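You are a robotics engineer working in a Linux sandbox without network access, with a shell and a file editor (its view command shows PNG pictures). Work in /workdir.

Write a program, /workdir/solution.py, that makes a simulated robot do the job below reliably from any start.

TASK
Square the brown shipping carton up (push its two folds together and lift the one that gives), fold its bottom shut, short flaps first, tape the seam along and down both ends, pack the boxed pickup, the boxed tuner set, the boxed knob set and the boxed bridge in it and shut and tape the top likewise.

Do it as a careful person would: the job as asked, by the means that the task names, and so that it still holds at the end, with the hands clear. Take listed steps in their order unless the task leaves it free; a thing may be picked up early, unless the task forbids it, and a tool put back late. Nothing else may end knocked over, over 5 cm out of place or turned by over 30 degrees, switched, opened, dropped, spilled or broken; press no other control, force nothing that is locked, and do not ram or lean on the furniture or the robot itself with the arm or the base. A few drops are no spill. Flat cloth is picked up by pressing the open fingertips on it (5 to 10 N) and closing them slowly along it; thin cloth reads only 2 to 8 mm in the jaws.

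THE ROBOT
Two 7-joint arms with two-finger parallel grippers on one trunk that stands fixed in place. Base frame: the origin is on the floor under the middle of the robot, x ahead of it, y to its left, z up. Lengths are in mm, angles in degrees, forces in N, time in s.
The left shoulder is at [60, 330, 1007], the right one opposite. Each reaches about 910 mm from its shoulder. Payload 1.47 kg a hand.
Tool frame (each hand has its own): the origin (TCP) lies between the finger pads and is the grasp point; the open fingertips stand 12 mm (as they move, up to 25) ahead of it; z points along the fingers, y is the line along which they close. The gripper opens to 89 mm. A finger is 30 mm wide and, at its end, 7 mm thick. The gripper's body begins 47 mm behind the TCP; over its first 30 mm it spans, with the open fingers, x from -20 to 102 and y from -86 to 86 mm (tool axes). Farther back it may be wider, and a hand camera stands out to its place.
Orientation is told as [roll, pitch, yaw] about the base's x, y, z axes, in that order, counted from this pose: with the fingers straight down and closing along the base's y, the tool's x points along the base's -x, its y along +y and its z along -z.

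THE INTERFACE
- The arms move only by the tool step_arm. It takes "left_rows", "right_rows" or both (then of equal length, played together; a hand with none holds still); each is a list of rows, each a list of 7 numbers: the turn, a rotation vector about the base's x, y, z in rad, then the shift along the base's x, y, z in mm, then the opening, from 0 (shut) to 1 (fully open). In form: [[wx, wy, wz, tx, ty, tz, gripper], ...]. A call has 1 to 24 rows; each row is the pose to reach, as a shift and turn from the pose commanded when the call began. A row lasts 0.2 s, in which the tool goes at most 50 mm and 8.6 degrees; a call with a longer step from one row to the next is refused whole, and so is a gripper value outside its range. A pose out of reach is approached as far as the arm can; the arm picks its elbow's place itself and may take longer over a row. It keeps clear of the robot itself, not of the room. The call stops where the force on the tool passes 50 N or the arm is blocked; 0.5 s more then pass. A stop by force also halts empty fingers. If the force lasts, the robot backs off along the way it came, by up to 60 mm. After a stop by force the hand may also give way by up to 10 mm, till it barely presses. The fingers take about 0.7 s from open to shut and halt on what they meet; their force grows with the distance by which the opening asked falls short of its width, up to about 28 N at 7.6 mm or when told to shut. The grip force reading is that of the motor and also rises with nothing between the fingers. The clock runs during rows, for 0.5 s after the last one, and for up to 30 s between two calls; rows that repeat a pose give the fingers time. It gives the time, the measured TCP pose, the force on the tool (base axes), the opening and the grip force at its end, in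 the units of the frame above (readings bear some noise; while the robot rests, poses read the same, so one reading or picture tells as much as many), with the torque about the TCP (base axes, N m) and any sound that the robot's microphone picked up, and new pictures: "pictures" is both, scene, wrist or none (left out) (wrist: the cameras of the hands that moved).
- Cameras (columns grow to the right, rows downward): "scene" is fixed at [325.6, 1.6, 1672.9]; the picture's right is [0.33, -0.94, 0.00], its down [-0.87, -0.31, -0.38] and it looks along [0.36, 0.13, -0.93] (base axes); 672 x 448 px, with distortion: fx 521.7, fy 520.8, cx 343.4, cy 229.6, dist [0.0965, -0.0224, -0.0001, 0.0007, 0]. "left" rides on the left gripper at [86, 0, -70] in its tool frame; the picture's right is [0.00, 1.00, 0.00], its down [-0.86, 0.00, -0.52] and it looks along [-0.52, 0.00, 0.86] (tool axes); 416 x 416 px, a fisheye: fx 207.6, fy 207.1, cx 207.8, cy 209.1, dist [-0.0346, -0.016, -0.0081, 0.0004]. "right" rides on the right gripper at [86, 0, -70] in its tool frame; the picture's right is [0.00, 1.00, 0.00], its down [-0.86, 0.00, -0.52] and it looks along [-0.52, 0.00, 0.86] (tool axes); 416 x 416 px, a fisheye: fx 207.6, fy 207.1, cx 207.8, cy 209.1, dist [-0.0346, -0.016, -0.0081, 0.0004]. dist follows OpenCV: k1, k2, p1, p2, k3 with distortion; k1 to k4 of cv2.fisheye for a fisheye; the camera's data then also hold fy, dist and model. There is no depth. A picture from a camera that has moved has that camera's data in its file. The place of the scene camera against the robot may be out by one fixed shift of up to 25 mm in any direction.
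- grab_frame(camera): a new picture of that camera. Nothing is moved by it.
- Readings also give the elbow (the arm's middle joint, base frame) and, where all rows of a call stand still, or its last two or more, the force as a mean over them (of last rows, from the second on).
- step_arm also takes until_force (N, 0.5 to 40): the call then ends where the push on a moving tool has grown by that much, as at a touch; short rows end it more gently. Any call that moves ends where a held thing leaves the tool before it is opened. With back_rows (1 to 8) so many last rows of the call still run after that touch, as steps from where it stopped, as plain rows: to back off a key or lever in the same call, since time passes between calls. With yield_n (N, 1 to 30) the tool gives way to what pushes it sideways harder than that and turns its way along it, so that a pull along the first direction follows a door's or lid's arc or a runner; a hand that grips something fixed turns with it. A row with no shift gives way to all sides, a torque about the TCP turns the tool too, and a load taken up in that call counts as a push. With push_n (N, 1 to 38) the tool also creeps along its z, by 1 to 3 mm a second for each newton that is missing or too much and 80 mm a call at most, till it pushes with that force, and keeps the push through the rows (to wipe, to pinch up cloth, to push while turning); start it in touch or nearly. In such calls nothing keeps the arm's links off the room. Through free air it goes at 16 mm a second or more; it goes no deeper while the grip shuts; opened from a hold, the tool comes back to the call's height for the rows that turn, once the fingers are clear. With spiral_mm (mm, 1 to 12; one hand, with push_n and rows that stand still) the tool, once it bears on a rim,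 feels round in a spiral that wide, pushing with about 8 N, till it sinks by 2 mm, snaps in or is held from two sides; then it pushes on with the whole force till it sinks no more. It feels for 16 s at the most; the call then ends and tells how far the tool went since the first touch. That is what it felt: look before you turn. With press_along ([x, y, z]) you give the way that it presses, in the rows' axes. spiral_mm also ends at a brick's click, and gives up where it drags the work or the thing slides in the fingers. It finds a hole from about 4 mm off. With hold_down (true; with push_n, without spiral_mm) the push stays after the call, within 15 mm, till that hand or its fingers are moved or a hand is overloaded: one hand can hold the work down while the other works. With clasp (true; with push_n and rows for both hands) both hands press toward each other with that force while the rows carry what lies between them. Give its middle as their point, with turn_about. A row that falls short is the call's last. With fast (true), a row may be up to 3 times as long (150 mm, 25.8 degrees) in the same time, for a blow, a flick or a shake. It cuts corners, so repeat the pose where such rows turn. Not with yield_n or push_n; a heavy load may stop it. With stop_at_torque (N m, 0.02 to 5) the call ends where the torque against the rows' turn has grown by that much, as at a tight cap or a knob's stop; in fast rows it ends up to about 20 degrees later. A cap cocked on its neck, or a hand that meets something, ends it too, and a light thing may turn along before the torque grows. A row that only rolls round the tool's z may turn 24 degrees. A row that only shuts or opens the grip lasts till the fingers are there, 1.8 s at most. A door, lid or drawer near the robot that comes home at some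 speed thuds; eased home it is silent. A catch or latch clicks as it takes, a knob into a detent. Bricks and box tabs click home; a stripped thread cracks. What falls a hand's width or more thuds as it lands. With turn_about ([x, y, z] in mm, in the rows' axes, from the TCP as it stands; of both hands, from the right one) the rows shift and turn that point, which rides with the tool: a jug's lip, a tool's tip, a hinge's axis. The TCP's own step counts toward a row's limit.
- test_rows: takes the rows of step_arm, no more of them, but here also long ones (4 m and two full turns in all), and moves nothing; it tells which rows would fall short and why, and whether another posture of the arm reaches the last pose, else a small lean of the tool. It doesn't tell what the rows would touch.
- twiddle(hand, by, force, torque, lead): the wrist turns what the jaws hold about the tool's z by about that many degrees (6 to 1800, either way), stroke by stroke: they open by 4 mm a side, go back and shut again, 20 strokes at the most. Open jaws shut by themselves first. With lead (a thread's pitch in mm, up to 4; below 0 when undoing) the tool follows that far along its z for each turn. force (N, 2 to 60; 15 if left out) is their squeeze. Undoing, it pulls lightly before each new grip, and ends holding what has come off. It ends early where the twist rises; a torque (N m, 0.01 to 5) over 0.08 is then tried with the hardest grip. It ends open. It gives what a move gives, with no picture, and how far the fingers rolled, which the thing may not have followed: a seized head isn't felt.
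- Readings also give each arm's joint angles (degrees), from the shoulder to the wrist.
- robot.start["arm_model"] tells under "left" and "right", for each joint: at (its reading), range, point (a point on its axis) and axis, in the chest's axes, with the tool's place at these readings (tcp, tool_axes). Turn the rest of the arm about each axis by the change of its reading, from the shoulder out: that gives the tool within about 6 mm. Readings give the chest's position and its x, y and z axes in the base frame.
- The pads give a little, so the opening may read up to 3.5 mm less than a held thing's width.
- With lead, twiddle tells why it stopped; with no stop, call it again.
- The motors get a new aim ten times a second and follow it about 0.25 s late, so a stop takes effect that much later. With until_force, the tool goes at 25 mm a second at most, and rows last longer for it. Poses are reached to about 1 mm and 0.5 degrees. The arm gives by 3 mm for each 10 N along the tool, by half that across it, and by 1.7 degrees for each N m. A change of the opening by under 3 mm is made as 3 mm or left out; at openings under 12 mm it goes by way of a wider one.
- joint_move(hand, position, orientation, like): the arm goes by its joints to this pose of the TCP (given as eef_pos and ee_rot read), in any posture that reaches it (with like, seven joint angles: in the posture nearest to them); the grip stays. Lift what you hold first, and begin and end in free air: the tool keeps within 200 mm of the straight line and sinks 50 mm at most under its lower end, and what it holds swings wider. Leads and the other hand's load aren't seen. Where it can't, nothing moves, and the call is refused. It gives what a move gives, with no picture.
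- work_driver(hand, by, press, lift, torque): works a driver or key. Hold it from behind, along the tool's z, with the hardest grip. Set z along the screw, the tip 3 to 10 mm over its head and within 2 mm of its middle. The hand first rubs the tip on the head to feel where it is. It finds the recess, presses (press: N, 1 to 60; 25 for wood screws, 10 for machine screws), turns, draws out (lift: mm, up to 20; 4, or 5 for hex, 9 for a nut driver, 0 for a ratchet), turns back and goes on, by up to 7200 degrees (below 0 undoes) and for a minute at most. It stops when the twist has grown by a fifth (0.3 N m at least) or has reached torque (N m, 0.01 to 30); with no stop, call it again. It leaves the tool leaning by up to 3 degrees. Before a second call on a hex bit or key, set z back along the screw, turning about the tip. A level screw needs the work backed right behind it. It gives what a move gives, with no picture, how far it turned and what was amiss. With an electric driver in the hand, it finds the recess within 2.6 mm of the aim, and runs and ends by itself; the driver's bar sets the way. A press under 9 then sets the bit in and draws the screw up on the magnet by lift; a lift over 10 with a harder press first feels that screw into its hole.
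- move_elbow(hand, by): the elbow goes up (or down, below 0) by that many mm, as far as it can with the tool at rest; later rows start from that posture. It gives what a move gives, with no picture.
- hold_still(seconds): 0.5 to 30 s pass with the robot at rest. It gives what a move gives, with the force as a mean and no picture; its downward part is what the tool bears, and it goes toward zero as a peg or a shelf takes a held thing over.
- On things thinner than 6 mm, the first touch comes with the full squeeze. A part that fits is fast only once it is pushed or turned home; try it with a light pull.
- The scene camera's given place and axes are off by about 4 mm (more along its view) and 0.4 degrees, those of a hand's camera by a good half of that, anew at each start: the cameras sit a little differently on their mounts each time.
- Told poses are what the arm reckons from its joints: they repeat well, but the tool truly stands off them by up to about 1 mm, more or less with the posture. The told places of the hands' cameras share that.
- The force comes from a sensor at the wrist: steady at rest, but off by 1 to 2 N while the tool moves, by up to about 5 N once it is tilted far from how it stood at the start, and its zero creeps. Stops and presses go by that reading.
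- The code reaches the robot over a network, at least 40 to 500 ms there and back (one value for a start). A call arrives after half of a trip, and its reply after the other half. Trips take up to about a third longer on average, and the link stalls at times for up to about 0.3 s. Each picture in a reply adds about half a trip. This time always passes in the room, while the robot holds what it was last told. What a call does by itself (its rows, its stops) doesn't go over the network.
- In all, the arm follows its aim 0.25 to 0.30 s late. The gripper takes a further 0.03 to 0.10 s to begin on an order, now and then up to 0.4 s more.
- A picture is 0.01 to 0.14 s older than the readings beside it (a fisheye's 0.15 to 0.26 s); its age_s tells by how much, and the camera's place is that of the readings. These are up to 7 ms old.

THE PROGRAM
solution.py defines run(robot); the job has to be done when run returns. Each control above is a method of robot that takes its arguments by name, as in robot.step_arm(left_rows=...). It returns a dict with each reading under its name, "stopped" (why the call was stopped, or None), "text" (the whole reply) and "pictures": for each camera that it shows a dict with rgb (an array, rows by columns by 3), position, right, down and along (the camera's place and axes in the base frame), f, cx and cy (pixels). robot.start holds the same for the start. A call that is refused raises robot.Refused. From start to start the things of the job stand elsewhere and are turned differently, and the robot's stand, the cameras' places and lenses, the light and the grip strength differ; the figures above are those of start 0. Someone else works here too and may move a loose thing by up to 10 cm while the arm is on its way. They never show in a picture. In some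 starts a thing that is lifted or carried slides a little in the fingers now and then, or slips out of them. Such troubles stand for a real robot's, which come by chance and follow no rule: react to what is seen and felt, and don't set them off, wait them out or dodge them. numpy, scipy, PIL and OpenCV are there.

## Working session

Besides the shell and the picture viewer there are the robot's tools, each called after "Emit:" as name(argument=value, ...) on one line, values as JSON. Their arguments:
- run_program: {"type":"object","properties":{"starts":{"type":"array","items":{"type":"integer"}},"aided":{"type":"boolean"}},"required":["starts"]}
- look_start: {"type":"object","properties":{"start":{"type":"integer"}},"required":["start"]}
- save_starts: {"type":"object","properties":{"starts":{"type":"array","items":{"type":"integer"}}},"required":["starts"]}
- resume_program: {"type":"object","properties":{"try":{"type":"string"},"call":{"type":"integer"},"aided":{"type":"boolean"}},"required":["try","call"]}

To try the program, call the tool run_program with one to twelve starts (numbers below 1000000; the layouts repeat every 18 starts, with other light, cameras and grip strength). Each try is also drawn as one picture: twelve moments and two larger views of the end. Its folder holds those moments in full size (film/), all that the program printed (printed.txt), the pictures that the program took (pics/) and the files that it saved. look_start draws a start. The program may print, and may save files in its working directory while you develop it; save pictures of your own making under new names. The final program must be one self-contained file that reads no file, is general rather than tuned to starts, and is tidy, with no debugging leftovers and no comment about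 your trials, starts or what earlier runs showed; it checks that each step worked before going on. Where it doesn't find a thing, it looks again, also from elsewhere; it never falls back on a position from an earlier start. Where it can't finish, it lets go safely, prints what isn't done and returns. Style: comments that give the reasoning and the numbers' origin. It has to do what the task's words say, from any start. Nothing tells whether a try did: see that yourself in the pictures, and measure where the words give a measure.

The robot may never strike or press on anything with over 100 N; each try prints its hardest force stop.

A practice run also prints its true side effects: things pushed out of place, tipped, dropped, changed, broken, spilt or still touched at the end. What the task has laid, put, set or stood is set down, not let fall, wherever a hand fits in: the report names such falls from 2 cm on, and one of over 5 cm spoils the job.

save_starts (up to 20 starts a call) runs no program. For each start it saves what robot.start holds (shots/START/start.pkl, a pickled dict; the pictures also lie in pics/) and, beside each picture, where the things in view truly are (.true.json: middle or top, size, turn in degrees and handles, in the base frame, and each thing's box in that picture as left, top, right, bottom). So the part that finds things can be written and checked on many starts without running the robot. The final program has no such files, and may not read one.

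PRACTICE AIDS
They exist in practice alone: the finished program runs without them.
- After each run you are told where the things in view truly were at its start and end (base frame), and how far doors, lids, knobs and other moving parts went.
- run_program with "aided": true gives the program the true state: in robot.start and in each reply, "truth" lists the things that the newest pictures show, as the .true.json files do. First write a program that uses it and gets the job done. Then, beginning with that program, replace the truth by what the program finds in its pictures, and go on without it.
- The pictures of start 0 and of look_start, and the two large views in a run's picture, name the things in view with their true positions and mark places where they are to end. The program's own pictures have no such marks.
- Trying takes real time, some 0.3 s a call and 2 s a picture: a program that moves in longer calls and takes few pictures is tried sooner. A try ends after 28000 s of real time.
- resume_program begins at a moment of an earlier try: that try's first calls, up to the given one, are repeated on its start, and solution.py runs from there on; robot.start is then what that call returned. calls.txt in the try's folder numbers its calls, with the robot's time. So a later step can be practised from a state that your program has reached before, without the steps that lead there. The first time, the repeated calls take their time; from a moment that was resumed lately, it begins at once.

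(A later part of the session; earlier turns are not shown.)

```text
pickup (750, 184) turned 32 left
  CARTON carry (491, 60) turned -6 z 792.0 tilt 90 backB=90 frontB=90 leftB=90 leftW=88 rightB=90
  HELD pickup [-15.1  -0.5  26.5] 0
  CARTON packed pickup (488, 60) turned -6 z 792.0 tilt 90 backB=90 frontB=90 leftB=90 leftW=88 rightB=90
   pickup [-55.  -3. -28.] -172.0 0
tuner set (726, 24) turned 28 left
  CARTON carry (488, 60) turned -6 z 792.0 tilt 90 backB=90 frontB=90 leftB=90 leftW=88 rightB=90
  HELD tuner set [-9.7  0.3 24.8] 6
  CARTON packed tuner set (493, 61) turned -6 z 792.0 tilt 90 backB=90 frontB=90 leftB=90 leftW=88 rightB=90
   tuner set [ 53.  -0. -29.] -6.0 0
knob set (686, -97) turned -83 right
  retry the jaws did not find the knob set
knob set (685, -98) turned -83 right
  retry the jaws did not find the knob set
knob set (685, -98) turned -83 right
  retry the jaws did not find the knob set
knob set (684, -98) turned -83 right
  retry the jaws did not find the knob set
knob set (683, -98) turned -83 right
  retry the jaws did not find the knob set
knob set (682, -98) turned -83 right
  retry the jaws did not find the knob set
knob set (681, -98) turned -83 right
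  retry the jaws did not find the knob set
TROUBLE could not fetch knob set 434.7
backB=90 frontB=90 leftB=90 leftW=88 rightB=90

start 12: the program ran to its end; ended at 584 s after 286 calls; force stops 0; side effects: none; picture: runs/040_start12/film.png
truly, at the start (base frame, mm): brown shipping carton middle [514.0, 2.0, 742.0], turned -91.0 degrees; boxed pickup middle [461.0, 179.0, 758.0], turned -64.0 degrees; brown shipping carton inside top [469.0, 3.0, 818.0], turned -91.0 degrees; boxed tuner set middle [742.0, 54.0, 757.0], turned -7.0 degrees; boxed knob set middle [764.0, 165.0, 755.0], turned -137.0 degrees; boxed bridge middle [778.0, -106.0, 754.0], turned 68.0 degrees; brown shipping carton back bottom flap middle [422.0, -146.0, 751.0], turned to 0.0 degrees (shut 90.0, open 0.0); brown shipping carton back wall middle [511.0, -148.0, 751.0], turned to 178.0 degrees (shut 90.0, open 0.0); brown shipping carton front bottom flap middle [425.0, 4.0, 742.0], turned to 0.0 degrees (shut 90.0, open 0.0); brown shipping carton back top flap middle [600.0, -149.0, 751.0], turned to 0.0 degrees (shut 90.0, open 0.0); wound copper coil middle [605.0, 350.0, 746.0], turned -90.0 degrees; brown shipping carton left bottom flap middle [429.0, 34.0, 748.0], turned to 0.0 degrees (shut 90.0, open 0.0); brown shipping carton left wall middle [514.0, 32.0, 748.0], turned to 2.0 degrees (shut 90.0, open 0.0); flat ceramic magnet middle [655.0, 350.0, 743.0], turned -90.0 degrees; brown shipping carton front top flap middle [602.0, 1.0, 742.0], turned to 0.0 degrees (shut 90.0, open 0.0); brown shipping carton left top flap middle [599.0, 31.0, 748.0], turned to 0.0 degrees (shut 90.0, open 0.0)
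truly, at the end (base frame, mm): brown shipping carton middle [508.0, 55.0, 792.0], turned -14.0 degrees; brown shipping carton front top flap middle [499.0, 18.0, 843.0], turned to 90.3 degrees (shut 90.0, open 0.0); brown shipping carton back top flap middle [487.0, -59.0, 843.0], turned to 90.2 degrees (shut 90.0, open 0.0); brown shipping carton left top flap middle [426.0, -3.0, 839.0], turned to 90.0 degrees (shut 90.0, open 0.0); brown shipping carton right top flap middle [559.0, -38.0, 839.0], turned to 90.0 degrees (shut 90.0, open 0.0); brown shipping carton back wall middle [478.0, -96.0, 792.0], turned to 92.5 degrees (shut 90.0, open 0.0); brown shipping carton right wall middle [596.0, -46.0, 792.0], turned to 87.5 degrees (shut 90.0, open 0.0); brown shipping carton left wall middle [389.0, 4.0, 792.0], turned to 87.5 degrees (shut 90.0, open 0.0); red tape gun middle [597.0, -380.0, 769.0], turned 1.0 degrees; wound copper coil middle [605.0, 350.0, 746.0], turned -90.0 degrees; steel pole piece middle [811.0, 302.0, 756.0], turned -90.0 degrees
truly, parts that move: brown shipping carton back bottom flap turns from 90 (shut) to 0 (open) degrees: 0 at the start, -0.6 to 90.3 on the way, 90 at the end; brown shipping carton back wall turns from 90 (shut) to 0 (open) degrees: 178 at the start, 45 to 178 on the way, 92.5 at the end; brown shipping carton front bottom flap turns from 90 (shut) to 0 (open) degrees: 0 at the start, -1.5 to 90.3 on the way, 90 at the end; brown shipping carton back top flap turns from 90 (shut) to 0 (open) degrees: 0 at the start, -1 to 90.3 on the way, 90.2 at the end; brown shipping carton left bottom flap turns from 90 (shut) to 0 (open) degrees: 0 at the start, 0 to 124.4 on the way, 89.7 at the end; brown shipping carton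 left wall turns from 90 (shut) to 0 (open) degrees: 2 at the start, 2 to 135 on the way, 87.5 at the end; brown shipping carton front top flap turns from 90 (shut) to 0 (open) degrees: 0 at the start, 0 to 90.3 on the way, 90.3 at the end; brown shipping carton left top flap turns from 90 (shut) to 0 (open) degrees: 0 at the start, 0 to 109.4 on the way, 90 at the end
l heard: rip
  SEAT [1.5 0.  1.4] -0.6
  CARTON taped (488, -13) turned -12 z 866.0 tilt 90 backB=90 frontB=90 leftB=90 leftW=88 rightB=90
  CARTON ends (488, -13) turned -12 z 866.0 tilt 90 backB=90 frontB=90 leftB=90 leftW=88 rightB=90
== flip 236.4
== pack 264.3
  CARTON pack (490, -20) turned -13 z 792.0 tilt 90 backB=90 frontB=90 leftB=90 leftW=88 rightB=90
pickup (461, 179) turned -64 left
  CARTON carry (490, -20) turned -13 z 792.0 tilt 90 backB=90 frontB=90 leftB=90 leftW=88 rightB=90
  HELD pickup [-16.    0.2  26.1] 0
  CARTON packed pickup (488, -20) turned -13 z 792.0 tilt 90 backB=90 frontB=90 leftB=90 leftW=88 rightB=90
   pickup [-56.  -4. -28.] -179.0 0
tuner set (742, 54) turned -7 left
  CARTON carry (488, -20) turned -13 z 792.0 tilt 90 backB=90 frontB=90 leftB=90 leftW=88 rightB=90
  HELD tuner set [-9.9 -1.1 26.6] 6
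  CARTON packed tuner set (493, -20) turned -13 z 792.0 tilt 90 backB=90 frontB=90 leftB=90 leftW=88 rightB=90
   tuner set [ 53.  -1. -29.] -13.0 0
knob set (764, 165) turned -137 left
  CARTON carry (493, -20) turned -13 z 792.0 tilt 90 backB=90 frontB=90 leftB=90 leftW=88 rightB=90
  HELD knob set [-22.7  -1.1  26.1] 6
  CARTON packed knob set (493, -20) turned -13 z 792.0 tilt 90 backB=90 frontB=90 leftB=90 leftW=88 rightB=90
   knob set [63. -0.  3.] 167.0 0
bridge (778, -106) turned 68 right
  CARTON carry (493, -20) turned -13 z 792.0 tilt 90 backB=90 frontB=90 leftB=90 leftW=88 rightB=90
  HELD bridge [-16.6   0.8  23.5] 12
  CARTON packed bridge (493, -20) turned -13 z 792.0 tilt 90 backB=90 frontB=90 leftB=90 leftW=88 rightB=90
   bridge [-57.  -0.   4.] 167.0 0
== shut 423.2
  CARTON open (493, -20) turned -13 z 792.0 tilt 90 backB=90 frontB=90 leftB=90 leftW=88 rightB=90
  CARTON short (492, -21) turned -14 z 792.0 tilt 90 backB=90 frontB=90 leftB=90 leftT=58 leftW=88 rightB=90 rightT=58
== tape 482.9
  CARTON long (492, -21) turned -14 z 792.0 tilt 90 backB=90 backT=51 frontB=90 frontT=44 leftB=90 leftT=88 leftW=88 rightB=90 rightT=89
  CARTON held (492, -21) turned -14 z 792.0 tilt 90 backB=90 backT=88 frontB=90 frontT=88 leftB=90 leftT=90 leftW=88 rightB=90 rightT=90
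  SEAT [2.7 0.  2.5] 1.5
  far wall heard: rip
  SEAT [2.5 0.  1.7] 0.3
  CARTON taped (492, -21) turned -14 z 792.0 tilt 90 backB=90 backT=90 frontB=90 frontT=90 leftB=90 leftT=90 leftW=88 rightB=90 rightT=90
  CARTON ends (492, -21) turned -14 z 792.0 tilt 90 backB=90 backT=90 frontB=90 frontT=90 leftB=90 leftT=90 leftW=88 rightB=90 rightT=90

start 14: the program ran to its end; ended at 564 s after 294 calls; force stops 0; side effects: none; picture: runs/040_start14/film.png
truly, at the start (base frame, mm): boxed pickup middle [705.0, 253.0, 758.0], turned -5.0 degrees; brown shipping carton inside top [484.0, 194.0, 818.0], turned -114.0 degrees; boxed tuner set middle [712.0, -35.0, 757.0], turned -177.0 degrees; boxed knob set middle [775.0, 82.0, 755.0], turned -47.0 degrees; boxed bridge middle [749.0, -136.0, 754.0], turned 140.0 degrees; brown shipping carton left bottom flap middle [459.0, 238.0, 748.0], turned to 0.0 degrees (shut 90.0, open 0.0); brown shipping carton front bottom flap middle [444.0, 212.0, 742.0], turned to 0.0 degrees (shut 90.0, open 0.0); brown shipping carton left wall middle [537.0, 204.0, 748.0], turned to 2.0 degrees (shut 90.0, open 0.0); brown shipping carton left top flap middle [615.0, 170.0, 748.0], turned to 0.0 degrees (shut 90.0, open 0.0); brown shipping carton back bottom flap middle [384.0, 74.0, 751.0], turned to 0.0 degrees (shut 90.0, open 0.0); brown shipping carton front top flap middle [607.0, 140.0, 742.0], turned to 0.0 degrees (shut 90.0, open 0.0); wound copper coil middle [605.0, 500.0, 746.0], turned -90.0 degrees; brown shipping carton back wall middle [465.0, 39.0, 751.0], turned to 178.0 degrees (shut 90.0, open 0.0); brown shipping carton right bottom flap middle [375.0, 45.0, 744.0], turned to -0.0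 degrees (shut 90.0, open 0.0); flat ceramic magnet middle [655.0, 500.0, 743.0], turned -90.0 degrees; brown shipping carton right wall middle [453.0, 11.0, 744.0], turned to 2.0 degrees (shut 90.0, open 0.0)
truly, at the end (base frame, mm): brown shipping carton middle [471.0, 176.0, 792.0], turned -6.0 degrees; brown shipping carton front top flap middle [467.0, 138.0, 843.0], turned to 90.3 degrees (shut 90.0, open 0.0); brown shipping carton back top flap middle [463.0, 61.0, 843.0], turned to 90.1 degrees (shut 90.0, open 0.0); brown shipping carton left top flap middle [397.0, 108.0, 839.0], turned to 90.0 degrees (shut 90.0, open 0.0); brown shipping carton right top flap middle [533.0, 91.0, 839.0], turned to 90.0 degrees (shut 90.0, open 0.0); brown shipping carton back wall middle [459.0, 23.0, 792.0], turned to 91.8 degrees (shut 90.0, open 0.0); brown shipping carton left wall middle [359.0, 110.0, 792.0], turned to 88.2 degrees (shut 90.0, open 0.0); brown shipping carton right wall middle [571.0, 88.0, 792.0], turned to 88.2 degrees (shut 90.0, open 0.0); red tape gun middle [492.0, -223.0, 769.0], turned 4.0 degrees; wound copper coil middle [605.0, 500.0, 746.0], turned -90.0 degrees; flat ceramic magnet middle [655.0, 500.0, 743.0], turned -90.0 degrees
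truly, parts that move: brown shipping carton left bottom flap turns from 90 (shut) to 0 (open) degrees: 0 at the start, 0 to 123.2 on the way, 89.7 at the end; brown shipping carton front bottom flap turns from 90 (shut) to 0 (open) degrees: 0 at the start, -0.1 to 90.3 on the way, 90 at the end; brown shipping carton left wall turns from 90 (shut) to 0 (open) degrees: 2 at the start, 2 to 135 on the way, 88.2 at the end; brown shipping carton left top flap turns from 90 (shut) to 0 (open) degrees: 0 at the start, -0.1 to 110.4 on the way, 90 at the end; brown shipping carton back bottom flap turns from 90 (shut) to 0 (open) degrees: 0 at the start, -0.2 to 90.2 on the way, 90 at the end; brown shipping carton front top flap turns from 90 (shut) to 0 (open) degrees: 0 at the start, 0 to 90.3 on the way, 90.3 at the end; brown shipping carton back wall turns from 90 (shut) to 0 (open) degrees: 178 at the start, 45 to 178 on the way, 91.8 at the end; brown shipping carton right bottom flap turns from 90 (shut) to 0 (open) degrees: -0 at the start, -0 to 122.6 on the way, 89.8 at the end
 0.  2.5] -1.7
  CARTON taped (450, 107) turned -2 z 866.0 tilt 90 backB=90 frontB=90 frontT=2 leftB=90 leftW=88 rightB=90
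  CARTON ends (450, 107) turned -2 z 866.0 tilt 90 backB=90 frontB=90 frontT=2 leftB=90 leftW=88 rightB=90
== flip 210.4
== pack 238.4
  CARTON pack (451, 100) turned -6 z 792.0 tilt 90 backB=90 frontB=90 frontT=2 leftB=90 leftW=88 rightB=90
pickup (708, 264) turned -18 left
  CARTON carry (451, 100) turned -6 z 792.0 tilt 90 backB=90 frontB=90 frontT=2 leftB=90 leftW=88 rightB=90
  HELD pickup [-15.1   0.1  26.2] 0
  CARTON packed pickup (448, 100) turned -6 z 792.0 tilt 90 backB=90 frontB=90 leftB=90 leftW=88 rightB=90
   pickup [-54.  -4. -28.] 8.0 0
tuner set (712, -35) turned -177 right
  CARTON carry (448, 100) turned -6 z 792.0 tilt 90 backB=90 frontB=90 leftB=90 leftW=88 rightB=90
  HELD tuner set [-10.1   1.1  24.4] 0
  CARTON packed tuner set (452, 100) turned -6 z 792.0 tilt 90 backB=90 frontB=90 leftB=90 leftW=88 rightB=90
   tuner set [ 54.   0. -29.] 174.0 0
knob set (775, 82) turned -47 left
  CARTON carry (452, 100) turned -6 z 792.0 tilt 90 backB=90 frontB=90 leftB=90 leftW=88 rightB=90
  HELD knob set [-22.4   0.2  24.7] 6
  CARTON packed knob set (452, 100) turned -6 z 792.0 tilt 90 backB=90 frontB=90 leftB=90 leftW=88 rightB=90
   knob set [61. -0.  3.] -6.0 0
bridge (749, -136) turned 140 right
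  CARTON carry (452, 100) turned -6 z 792.0 tilt 90 backB=90 frontB=90 leftB=90 leftW=88 rightB=90
  HELD bridge [-16.6  -0.3  21.9] 0
  CARTON packed bridge (452, 100) turned -6 z 792.0 tilt 90 backB=90 frontB=90 leftB=90 leftW=88 rightB=90
   bridge [-56.  -0.   4.] -6.0 0
== shut 414.0
  CARTON open (452, 100) turned -6 z 792.0 tilt 90 backB=90 frontB=90 leftB=90 leftW=88 rightB=90
  CARTON short (452, 100) turned -7 z 792.0 tilt 90 backB=90 frontB=90 leftB=90 leftT=58 leftW=88 rightB=90 rightT=58
== tape 472.6
  CARTON long (452, 100) turned -7 z 792.0 tilt 90 backB=90 backT=52 frontB=90 frontT=43 leftB=90 leftT=88 leftW=88 rightB=90 rightT=88
  CARTON held (452, 100) turned -7 z 792.0 tilt 90 backB=90 backT=88 frontB=90 frontT=88 leftB=90 leftT=90 leftW=88 rightB=90 rightT=90
  SEAT [ 0.2 -0.   1.5] 0.7
  far wall heard: rip
  SEAT [-2.2  0.   1.7] -3.6
  CARTON taped (459, 99) turned -6 z 792.0 tilt 90 backB=90 backT=90 frontB=90 frontT=90 leftB=90 leftT=90 leftW=88 rightB=90 rightT=90
  CARTON ends (465, 99) turned -6 z 792.0 tilt 90 backB=90 backT=90 frontB=90 frontT=90 leftB=90 leftT=90 leftW=88 rightB=90 rightT=90

start 15: the program crashed; ended at 12 s after 5 calls; force stops 0; side effects: none; picture: runs/040_start15/film.png
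truly, at the start (base frame, mm): boxed pickup middle [587.0, 227.0, 758.0], turned -99.0 degrees; brown shipping carton inside top [528.0, 37.0, 818.0], turned -96.0 degrees; boxed tuner set middle [713.0, 159.0, 757.0], turned 161.0 degrees; boxed knob set middle [758.0, -66.0, 755.0], turned 126.0 degrees; boxed bridge middle [754.0, -226.0, 754.0], turned 87.0 degrees; brown shipping carton left bottom flap middle [491.0, 71.0, 748.0], turned to 0.0 degrees (shut 90.0, open 0.0); brown shipping carton back bottom flap middle [468.0, -107.0, 751.0], turned to 0.0 degrees (shut 90.0, open 0.0); brown shipping carton right bottom flap middle [468.0, -138.0, 744.0], turned to -0.0 degrees (shut 90.0, open 0.0); brown shipping carton front bottom flap middle [484.0, 42.0, 742.0], turned to 0.0 degrees (shut 90.0, open 0.0); brown shipping carton left wall middle [576.0, 62.0, 748.0], turned to 2.0 degrees (shut 90.0, open 0.0); brown shipping carton right wall middle [552.0, -147.0, 744.0], turned to 2.0 degrees (shut 90.0, open 0.0); brown shipping carton back wall middle [556.0, -117.0, 751.0], turned to 178.0 degrees (shut 90.0, open 0.0); red tape gun middle [550.0, -334.0, 769.0], turned -5.0 degrees; brown shipping carton right top flap middle [637.0, -157.0, 744.0], turned to -0.0 degrees (shut 90.0, open 0.0); brown shipping carton left top flap middle [660.0, 52.0, 748.0], turned to 0.0 degrees (shut 90.0, open 0.0); brown shipping carton back top flap middle [644.0, -127.0, 751.0], turned to 0.0 degrees (shut 90.0, open 0.0)
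truly, at the end (base frame, mm): boxed pickup middle [587.0, 227.0, 758.0], turned -99.0 degrees; brown shipping carton inside top [528.0, 37.0, 818.0], turned -96.0 degrees; boxed tuner set middle [713.0, 159.0, 757.0], turned 161.0 degrees; boxed knob set middle [758.0, -66.0, 755.0], turned 126.0 degrees; boxed bridge middle [754.0, -226.0, 754.0], turned 87.0 degrees; brown shipping carton right wall middle [552.0, -147.0, 744.0], turned to 2.0 degrees (shut 90.0, open 0.0); brown shipping carton back wall middle [556.0, -117.0, 751.0], turned to 178.0 degrees (shut 90.0, open 0.0); red tape gun middle [550.0, -334.0, 769.0], turned -5.0 degrees; brown shipping carton right bottom flap middle [468.0, -138.0, 744.0], turned to -0.0 degrees (shut 90.0, open 0.0); brown shipping carton back bottom flap middle [468.0, -107.0, 751.0], turned to 0.0 degrees (shut 90.0, open 0.0); brown shipping carton left bottom flap middle [491.0, 71.0, 748.0], turned to 0.0 degrees (shut 90.0, open 0.0); brown shipping carton right top flap middle [637.0, -157.0, 744.0], turned to -0.0 degrees (shut 90.0, open 0.0); brown shipping carton back top flap middle [644.0, -127.0, 751.0], turned to 0.0 degrees (shut 90.0, open 0.0); brown shipping carton left wall middle [576.0, 62.0, 748.0], turned to 2.0 degrees (shut 90.0, open 0.0); brown shipping carton front bottom flap middle [484.0, 42.0, 742.0], turned to 0.0 degrees (shut 90.0, open 0.0); brown shipping carton left top flap middle [660.0, 52.0, 748.0], turned to 0.0 degrees (shut 90.0, open 0.0)
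truly, parts that move: brown shipping carton left bottom flap turns from 90 (shut) to 0 (open) degrees: 0 at the start, 0 to 0 on the way, 0 at the end; brown shipping carton back bottom flap turns from 90 (shut) to 0 (open) degrees: 0 at the start, 0 to 0 on the way, 0 at the end; brown shipping carton right bottom flap turns from 90 (shut) to 0 (open) degrees: -0 at the start, -0 to -0 on the way, -0 at the end; brown shipping carton front bottom flap turns from 90 (shut) to 0 (open) degrees: 0 at the start, 0 to 0 on the way, 0 at the end; brown shipping carton left wall turns from 90 (shut) to 0 (open) degrees: 2 at the start, 2 to 2 on the way, 2 at the end; brown shipping carton right wall turns from 90 (shut) to 0 (open) degrees: 2 at the start, 2 to 2 on the way, 2 at the end; brown shipping carton back wall turns from 90 (shut) to 0 (open) degrees: 178 at the start, 178 to 178 on the way, 178 at the end; brown shipping carton right top flap turns from 90 (shut) to 0 (open) degrees: -0 at the start, -0 to -0 on the way, -0 at the end
== survey 0.0
Traceback (most recent call last):
  File "solution.py", line 1305, in run
    step()
    ~~~~^^
  File "solution.py", line 1137, in survey
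    self.bench = self.eyes.bench()
                 ~~~~~~~~~~~~~~~^^
  File "solution.py", line 406, in bench
    coil = self.T['wound copper coil']['centre']
           ~~~~~~^^^^^^^^^^^^^^^^^^^^^
KeyError: 'wound copper coil'

start 17: the program ran to its end; ended at 709 s after 348 calls; force stops 0; side effects: none; picture: runs/040_start17/film.png
truly, at the start (base frame, mm): boxed pickup middle [654.0, 246.0, 758.0], turned -99.0 degrees; brown shipping carton inside top [552.0, 77.0, 818.0], turned -107.0 degrees; boxed tuner set middle [807.0, 145.0, 757.0], turned -100.0 degrees; boxed knob set middle [790.0, 12.0, 755.0], turned 32.0 degrees; boxed bridge middle [810.0, -154.0, 754.0], turned 130.0 degrees; brown shipping carton back bottom flap middle [465.0, -53.0, 751.0], turned to 0.0 degrees (shut 90.0, open 0.0); brown shipping carton back wall middle [550.0, -79.0, 751.0], turned to 178.0 degrees (shut 90.0, open 0.0); brown shipping carton left bottom flap middle [523.0, 118.0, 748.0], turned to 0.0 degrees (shut 90.0, open 0.0); brown shipping carton front bottom flap middle [510.0, 91.0, 742.0], turned to 0.0 degrees (shut 90.0, open 0.0); brown shipping carton back top flap middle [635.0, -105.0, 751.0], turned to 0.0 degrees (shut 90.0, open 0.0); red tape gun middle [607.0, -288.0, 769.0], turned -1.0 degrees; brown shipping carton left wall middle [604.0, 93.0, 748.0], turned to 2.0 degrees (shut 90.0, open 0.0); brown shipping carton front top flap middle [680.0, 38.0, 742.0], turned to 0.0 degrees (shut 90.0, open 0.0); brown shipping carton left top flap middle [685.0, 68.0, 748.0], turned to 0.0 degrees (shut 90.0, open 0.0)
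truly, at the end (base frame, mm): brown shipping carton middle [559.0, 108.0, 792.0], turned -7.0 degrees; brown shipping carton back top flap middle [551.0, -7.0, 843.0], turned to 90.0 degrees (shut 90.0, open 0.0); brown shipping carton front top flap middle [554.0, 70.0, 843.0], turned to 90.1 degrees (shut 90.0, open 0.0); brown shipping carton right top flap middle [621.0, 21.0, 839.0], turned to 89.8 degrees (shut 90.0, open 0.0); brown shipping carton left top flap middle [485.0, 42.0, 839.0], turned to 89.8 degrees (shut 90.0, open 0.0); brown shipping carton back wall middle [546.0, -45.0, 792.0], turned to 92.5 degrees (shut 90.0, open 0.0); brown shipping carton right wall middle [659.0, 18.0, 792.0], turned to 87.5 degrees (shut 90.0, open 0.0); brown shipping carton left wall middle [447.0, 45.0, 792.0], turned to 87.5 degrees (shut 90.0, open 0.0); red tape gun middle [607.0, -288.0, 769.0], turned -1.0 degrees; wound copper coil middle [705.0, 450.0, 746.0], turned -90.0 degrees
truly, parts that move: brown shipping carton back bottom flap turns from 90 (shut) to 0 (open) degrees: 0 at the start, -0.3 to 90.2 on the way, 90 at the end; brown shipping carton back wall turns from 90 (shut) to 0 (open) degrees: 178 at the start, 45 to 178 on the way, 92.5 at the end; brown shipping carton left bottom flap turns from 90 (shut) to 0 (open) degrees: 0 at the start, 0 to 122.1 on the way, 89.7 at the end; brown shipping carton front bottom flap turns from 90 (shut) to 0 (open) degrees: 0 at the start, -0.1 to 90.3 on the way, 90 at the end; brown shipping carton back top flap turns from 90 (shut) to 0 (open) degrees: 0 at the start, -1.5 to 90 on the way, 90 at the end; brown shipping carton left wall turns from 90 (shut) to 0 (open) degrees: 2 at the start,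 2 to 135 on the way, 87.5 at the end; brown shipping carton front top flap turns from 90 (shut) to 0 (open) degrees: 0 at the start, -1.1 to 90.1 on the way, 90.1 at the end; brown shipping carton left top flap turns from 90 (shut) to 0 (open) degrees: 0 at the start, 0 to 110.4 on the way, 89.8 at the end
90
pickup (654, 246) turned -99 left
  CARTON carry (550, 30) turned -7 z 792.0 tilt 90 backB=90 frontB=90 leftB=90 leftW=88 rightB=90
  HELD pickup [-14.5  -0.4  25.6] 0
  CARTON packed pickup (547, 30) turned -7 z 792.0 tilt 90 backB=90 frontB=90 leftB=90 leftW=88 rightB=90
   pickup [-54.  -3. -28.] 7.0 0
tuner set (807, 145) turned -100 left
  pull left [801. 147. 802.] [796. 176. 802.]
tuner set (802, 171) turned -100 left
  CARTON carry (547, 30) turned -7 z 792.0 tilt 90 backB=90 frontB=90 leftB=90 leftW=88 rightB=90
  HELD tuner set [-9.3 -1.7 23.5] 12
  CARTON packed tuner set (552, 30) turned -8 z 792.0 tilt 90 backB=90 frontB=90 leftB=90 leftW=88 rightB=90
   tuner set [ 53.   1. -29.] -7.0 0
knob set (790, 12) turned 32 left
  pull left [780.  16. 799.] [759. 134. 799.]
knob set (784, 100) turned 32 left
  pull left [778. 102. 798.] [773. 132. 798.]
knob set (778, 129) turned 32 left
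  retry moved
knob set (818, 73) turned 31 left
  pull left [808.  76. 796.] [762. 115. 796.]
knob set (773, 111) turned 32 left
  CARTON carry (552, 30) turned -8 z 792.0 tilt 90 backB=90 frontB=90 leftB=90 leftW=88 rightB=90
  HELD knob set [-23.1  -0.7  20.3] 12
  CARTON packed knob set (552, 30) turned -8 z 792.0 tilt 90 backB=90 frontB=90 leftB=90 leftW=88 rightB=90
   knob set [63.  1.  3.] 172.0 0
bridge (810, -154) turned 130 right
  CARTON carry (552, 30) turned -8 z 792.0 tilt 90 backB=90 frontB=90 leftB=90 leftW=88 rightB=90
  HELD bridge [-17.5  -0.3  25. ] 9
  CARTON packed bridge (552, 30) turned -8 z 792.0 tilt 90 backB=90 backT=-2 frontB=90 leftB=90 leftW=88 rightB=90
   bridge [-57.   0.   4.] -8.0 0
== shut 542.1
  CARTON open (552, 30) turned -8 z 792.0 tilt 90 backB=90 backT=-2 frontB=90 leftB=90 leftW=88 rightB=90
  CARTON short (552, 32) turned -7 z 792.0 tilt 90 backB=90 frontB=90 leftB=90 leftT=58 leftW=88 rightB=90 rightT=59
== tape 603.5
  CARTON long (552, 32) turned -7 z 792.0 tilt 90 backB=90 backT=52 frontB=90 frontT=44 leftB=90 leftT=88 leftW=88 rightB=90 rightT=89
  CARTON held (552, 32) turned -7 z 792.0 tilt 90 backB=90 backT=86 frontB=90 frontT=86 leftB=90 leftT=90 leftW=88 rightB=90 rightT=90
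  SEAT [2.7 0.  3.3] 1.0
  far wall heard: rip
  SEAT [2.3 0.  1.1] 0.5
  CARTON taped (553, 32) turned -7 z 792.0 tilt 90 backB=90 backT=90 frontB=90 frontT=90 leftB=90 leftT=90 leftW=88 rightB=90 rightT=90
  CARTON ends (553, 32) turned -7 z 792.0 tilt 90 backB=90 backT=90 frontB=90 frontT=90 leftB=90 leftT=90 leftW=88 rightB=90 rightT=90
```

```bash
cd /workdir
grep -n "square_up\|slide_flat\|press" runs/040_start4/moves.txt | cut -c1-260 | tail -12; echo; grep "square_up" runs/040_start10/moves.txt | cut -c1-260 | head -7; echo; grep "grasp_box" runs/040_start10/moves.txt | cut -c1-150 | head -14; echo; tail -8 runs/040_start5/moves.txt | cut -c1-200
```

```text
7:25.8 slide_flat:687 |l 462 166 822 F -0.2 0.0 0.1 w62/0 q 22 7 0 136 -0 38 116 |r 474 -53 822 F 0.2 0.0 0.0 w62/0 q 42 17 -8 121 4 42 118  
11:33.7 slide_flat:682 |l 479 169 772 F -1.6 0.1 6.8 w62/1 q 20 16 0 133 0 30 114 |r 493 -50 771 F -0.9 -1.4 4.1 w62/1 q 39 26 -7 118 6 36 115  
12:34.6 press:665 |r 493 -51 771 F -1.5 -1.4 4.9 w62/2 q 39 26 -7 118 6 36 115  
13:35.5 press:665 |r 493 -50 770 F -1.6 -1.5 5.3 w62/1 q 39 26 -7 118 6 36 115  
14:36.4 press:665 |r 493 -50 770 F -0.1 -1.7 5.5 w62/1 q 39 26 -7 118 6 36 115  
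15:37.8 slide_flat:686 |l 488 169 772 F -3.4 0.9 8.7 w63/4 q 19 17 1 131 -0 32 109 |r 485 -49 770 F 0.9 -0.7 5.5 w62/2 q 41 25 -8 120 6 35 121  
16:39.3 slide_flat:687 |l 488 169 822 F -0.6 0.3 0.0 w62/0 q 19 10 1 130 0 39 109 |r 483 -50 822 F 0.4 0.1 0.2 w62/0 q 42 18 -9 119 4 43 122  
20:46.7 square_up:761 |l 489 263 764 F -0.5 -0.1 0.0 w62/0 q 13 15 -4 136 3 28 96 |r 481 -142 764 F 0.2 0.1 0.6 w62/0 q 38 20 -13 130 9 31 109  
21:48.7 square_up:765 |l 489 254 764 F 0.4 32.3 1.7 w62/1 q 15 16 -5 136 0 29 100 |r 483 -134 764 F -2.3 -29.8 7.1 w62/2 q 39 21 -14 128 7 33 111  
22:52.0 square_up:767 |l 489 252 790 F 0.3 33.0 -0.2 w62/0 q 15 12 -5 135 -0 34 100 |r 482 -135 786 F -0.3 -32.9 -1.1 w62/2 q 40 18 -15 128 5 37 113  
23:53.5 square_up:769 |l 489 252 799 F 0.5 29.6 -0.2 w62/1 q 15 11 -5 135 -0 35 100 |r 482 -135 796 F 0.1 -29.5 -0.8 w62/1 q 40 16 -15 128 5 38 113  
24:54.7 square_up:769 |l 489 251 799 F 0.2 2.7 -0.5 w62/0 q 16 11 -5 135 -1 36 101 |r 482 -134 795 F 0.3 -2.6 -0.1 w62/0 q 40 17 -15 127 4 39 114  stopped in row 3 (left hand): the force on the tool passed its limit at 50 

30.4 square_up:761 |l 484 126 764 F 0.1 0.1 -0.3 w62/0 q 26 20 -0 128 0 32 120 |r 515 -279 763 F 0.0 -0.1 0.1 w62/0 q 23 20 -16 131 11 31 84  
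32.2 square_up:765 |l 485 117 763 F -4.8 30.0 7.3 w63/2 q 28 22 -1 126 -1 34 122 |r 514 -270 764 F 1.7 -30.5 0.3 w62/0 q 25 20 -17 131 9 31 87  
35.5 square_up:767 |l 485 116 788 F -2.7 30.0 1.9 w62/0 q 28 19 -1 125 -1 38 123 |r 514 -267 793 F 0.7 -29.0 3.4 w62/1 q 26 16 -18 130 6 35 89  
36.9 square_up:769 |l 486 114 798 F -2.4 23.9 2.5 w62/1 q 28 17 -1 125 -0 39 122 |r 514 -265 802 F 0.9 -22.8 3.8 w62/1 q 26 14 -18 130 6 37 90  
40.8 square_up:775 |l 486 100 955 F -1.0 6.3 1.4 w62/1 q 23 -0 1 121 13 54 112 |r 499 -76 888 F 0.9 -6.5 -3.3 w62/0 q 33 10 -8 120 17 47 100  
42.8 square_up:779 |l 489 54 969 F -0.5 0.8 1.5 w62/0 q 26 3 3 115 12 56 118 |r 503 -133 816 F 0.3 -1.6 -0.5 w62/0 q 20 16 -6 127 52 44 58  
44.4 square_up:781 |l 490 42 970 F -1.1 0.6 4.0 w62/1 q 26 4 4 114 12 56 119 |r 505 -150 768 F 0.0 -0.5 -0.5 w62/0 q 17 23 -5 127 57 42 50  

262.7 grasp_box:1067 |l 738 176 784 F 0.2 0.2 0.2 w72/0 q 3 60 19 57 -18 65 -127  
263.9 grasp_box:1069 |l 738 175 784 F -0.5 0.1 0.3 w52/8 q 3 60 19 57 -18 65 -127  
265.4 grasp_box:1071 |l 738 175 784 F 0.2 0.0 -0.1 w72/0 q 3 60 19 57 -18 65 -127  
273.8 grasp_box:1067 |l 737 175 784 F 0.3 0.0 0.1 w72/0 q 3 60 19 58 -18 65 -127  
275.1 grasp_box:1069 |l 737 175 784 F 0.4 0.1 0.2 w52/7 q 3 60 19 58 -18 65 -127  
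276.1 grasp_box:1071 |l 737 175 784 F 0.3 0.1 0.0 w72/0 q 3 60 19 58 -18 65 -127  
285.4 grasp_box:1067 |l 737 176 784 F 0.5 0.4 0.0 w72/0 q 2 60 20 58 -19 64 -127  
286.4 grasp_box:1069 |l 737 176 784 F -0.1 0.4 0.4 w52/9 q 2 60 20 58 -19 65 -127  
289.2 grasp_box:1075 |l 702 184 1000 F 0.2 0.5 -1.7 w52/9 q 2 44 22 50 -15 88 -129  
323.5 grasp_box:1067 |l 715 21 781 F 0.1 0.5 0.0 w69/0 q 14 63 23 55 -24 59 -117  
325.0 grasp_box:1069 |l 715 20 781 F 0.0 0.3 0.2 w51/9 q 14 63 23 55 -24 59 -117  
327.8 grasp_box:1075 |l 682 35 999 F 0.0 0.0 -1.9 w51/9 q 13 46 26 50 -19 81 -119  
364.7 grasp_box:1067 |r 688 -119 778 F 0.0 -0.4 -0.1 w65/0 q 26 51 -11 74 10 56 96  
366.8 grasp_box:1069 |r 688 -120 779 F 0.2 0.4 1.7 w44/8 q 26 51 -11 74 10 56 96  

607.5 tape:1004 |r 740 -83 983 F 9.0 -1.9 13.5 w22/28 q -12 52 21 75 84 74 64 rip 
608.6 press:665 |r 742 -83 982 F 8.0 -1.5 12.1 w22/27 q -11 52 20 74 83 74 65  
610.7 tape:1006 |r 733 -82 1012 F 3.8 -1.4 -3.8 w23/28 q -12 47 21 78 84 73 65 rip 
616.3 tape:1008 |r 595 -64 1037 F 7.0 -1.7 -3.2 w23/28 q -19 21 26 114 94 74 20  
618.6 tape:1008 |r 542 -56 1035 F 7.2 -1.9 -2.5 w28/28 q -20 12 27 126 97 77 13 snap, rip 
619.7 press:665 |r 541 -55 1033 F 4.5 -2.4 2.1 w28/28 q -20 12 27 126 98 77 13  
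620.8 press:665 |r 542 -55 1030 F 5.3 -1.9 2.5 w28/28 q -20 13 27 126 98 76 12  
621.8 press:665 |r 542 -56 1027 F 5.6 -2.2 3.7 w28/28 q -20 13 27 126 98 76 11  
```

```bash
cd /workdir; tail -22 runs/040_start5/moves.txt | cut -c1-130; echo; grep -A12 "tape:99[0-9]" runs/040_start17/moves.txt | tail -18| cut -c1-130; sed -n 995,1010p solution.py
```

```text
568.5 crease:882 |l 559 -18 872 F 0.2 -1.9 5.5 w62/0 q 13 28 11 105 55 49 66  
571.0 fold_long_flaps:894 |l 569 64 963 F -0.9 -0.2 -0.5 w62/0 q 7 18 7 104 49 64 70 |r 536 -167 964 F 0.5 -0.8 0.7 w61/0 q 25 2 -
572.1 look:1145 |l 569 63 963 F -1.0 0.0 -0.4 w62/0 q 7 18 7 104 49 64 70 |r 536 -167 964 F 0.4 -1.0 0.6 w62/0 q 25 2 -22 124 56 5
573.7 look:1146 |l 566 47 1008 F -0.8 -0.1 -0.2 w89/0 q 16 15 5 95 25 66 93 |r 539 -152 1008 F 0.1 -0.6 0.2 w89/0 q 29 -0 -18 115 
577.6 hold_shut:909 |l 498 -46 934 F -0.9 0.0 -0.1 w89/0 q 25 7 19 127 77 9 90  
580.1 hold_shut:911 |l 498 -48 867 F -1.7 0.0 9.5 w90/2 q 25 17 19 122 107 8 57  
584.9 tape:1187 |r 646 -443 920 F -0.1 -1.0 0.1 w49/0 q 4 28 -19 89 10 65 -14  
587.1 take:957 |r 615 -442 826 F 0.4 -0.6 0.1 w49/0 q 4 29 -18 104 11 49 -16  
590.7 take:959 |r 616 -442 772 F 0.3 -0.5 -0.1 w49/0 q 3 35 -16 104 13 43 -17  
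592.2 take:961 |r 616 -442 772 F 0.6 -0.6 -0.2 w22/28 q 3 35 -16 104 13 43 -17  
598.3 take:967 |r 621 -462 941 F 0.3 -1.1 -4.5 w22/27 q -43 60 12 60 58 112 -11  
599.6 take:967 |r 623 -454 980 F -0.2 -0.7 -3.9 w22/28 q -43 57 11 64 64 114 -2  
603.2 tape:999 |r 737 -101 1026 F 0.0 -1.9 -3.5 w22/28 q -13 46 20 76 83 75 64  
605.4 tape:1002 |r 756 -84 978 F 2.8 -1.9 9.6 w22/28 q -10 56 20 68 82 74 70  
607.5 tape:1004 |r 740 -83 983 F 9.0 -1.9 13.5 w22/28 q -12 52 21 75 84 74 64 rip 
608.6 press:665 |r 742 -83 982 F 8.0 -1.5 12.1 w22/27 q -11 52 20 74 83 74 65  
610.7 tape:1006 |r 733 -82 1012 F 3.8 -1.4 -3.8 w23/28 q -12 47 21 78 84 73 65 rip 
616.3 tape:1008 |r 595 -64 1037 F 7.0 -1.7 -3.2 w23/28 q -19 21 26 114 94 74 20  
618.6 tape:1008 |r 542 -56 1035 F 7.2 -1.9 -2.5 w28/28 q -20 12 27 126 97 77 13 snap, rip 
619.7 press:665 |r 541 -55 1033 F 4.5 -2.4 2.1 w28/28 q -20 12 27 126 98 77 13  
620.8 press:665 |r 542 -55 1030 F 5.3 -1.9 2.5 w28/28 q -20 13 27 126 98 76 12  
621.8 press:665 |r 542 -56 1027 F 5.6 -2.2 3.7 w28/28 q -20 13 27 126 98 76 11  

192.7 tape:1024 |l 598 45 958 F 0.0 -0.2 0.4 w53/0 q 14 22 5 96 32 59 89  
194.4 tape:1026 |l 598 46 946 F -2.5 0.6 7.6 w54/2 q 14 22 5 97 33 57 88  
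195.4 press:665 |l 598 46 945 F -2.4 1.0 11.7 w54/3 q 14 22 5 97 33 57 88  
196.5 press:665 |r 340 44 1076 F -1.0 -0.1 4.0 w22/21 q -12 -31 40 155 122 80 3  
--
635.6 tape:999 |r 738 -15 1025 F -0.3 0.0 -3.2 w22/22 q -7 50 25 72 82 67 64  
637.5 tape:1002 |r 756 2 971 F -0.2 0.2 -2.2 w22/20 q -3 60 24 63 80 66 71  
639.6 tape:1004 |r 737 3 973 F 4.1 -0.3 -2.8 w22/21 q -5 55 25 71 82 65 66 rip 
641.7 tape:1006 |r 730 4 1017 F 3.2 0.1 -3.4 w22/21 q -6 50 25 74 82 64 68 rip 
647.5 tape:1008 |r 586 23 1040 F -0.7 -0.5 5.0 w22/21 q -14 23 33 111 97 63 22 rip, rip 
650.0 tape:1008 |r 533 30 1038 F -0.6 -0.8 5.2 w22/21 q -15 14 35 122 104 65 15 rip 
653.2 tape:1022 |l 620 166 923 F -0.3 -0.1 0.2 w54/0 q 6 24 -0 96 34 64 72  
658.1 tape:1023 |r 346 52 1003 F -0.3 0.3 3.3 w22/21 q -7 -15 40 156 128 74 -15 rip, rip, rip, rip 
660.0 tape:1024 |l 605 44 885 F -0.1 -0.3 0.2 w54/0 q 16 29 4 97 35 53 81  
661.8 tape:1026 |l 606 44 872 F -2.5 1.5 7.6 w54/4 q 15 30 4 97 36 52 80  
662.9 press:665 |l 606 44 871 F -2.7 1.6 11.1 w54/2 q 15 30 4 97 36 52 80  
664.0 press:665 |l 606 44 871 F -3.4 2.1 13.0 w55/3 q 15 30 4 96 36 52 80  
667.6 tape:1029 |r 304 58 974 F -3.2 0.6 -3.3 w22/21 q -4 -15 43 162 135 75 -26 rip, rip 
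            across = sin(pitch + facing) ** 2
            error[:] -= normal * press(arms, 'right', normal, force, free, 1 / (across / 0.59 + (1 - across) / 1.6))

        top, foot = LID, LID - 50
        self.move([gun_pose(carton.at(150, -120, top + 10), e, 75), gun_pose(carton.at(140, -20, top), e, 95)],
                  mm=30, degrees=6)
        self.seat = self.eyes.gun_seat()
        self.move([roller(HALF_LONG + 14, foot, FAR_PITCH, 0, 0)], mm=20)
        free = arms.force('right')
        self.move([roller(HALF_LONG, foot, FAR_PITCH, 0, 4.5)], mm=4)
        feel(0, FAR_PITCH, 4.5)
        self.move([roller(HALF_LONG, top - 8, 100, 0, 4.5)], mm=8)
        print('  far wall', arms.heard)
        self.move([roller(HALF_LONG, top - 2, 100, 0, 4.5)]
                  + [roller(HALF_LONG - 1, top, 100 - f / 3, f, 4.5 + f / 45) for f in range(15, 91, 15)]
                  + [roller(35, top, 64, 90, 6.5)], mm=8, degrees=4)
```

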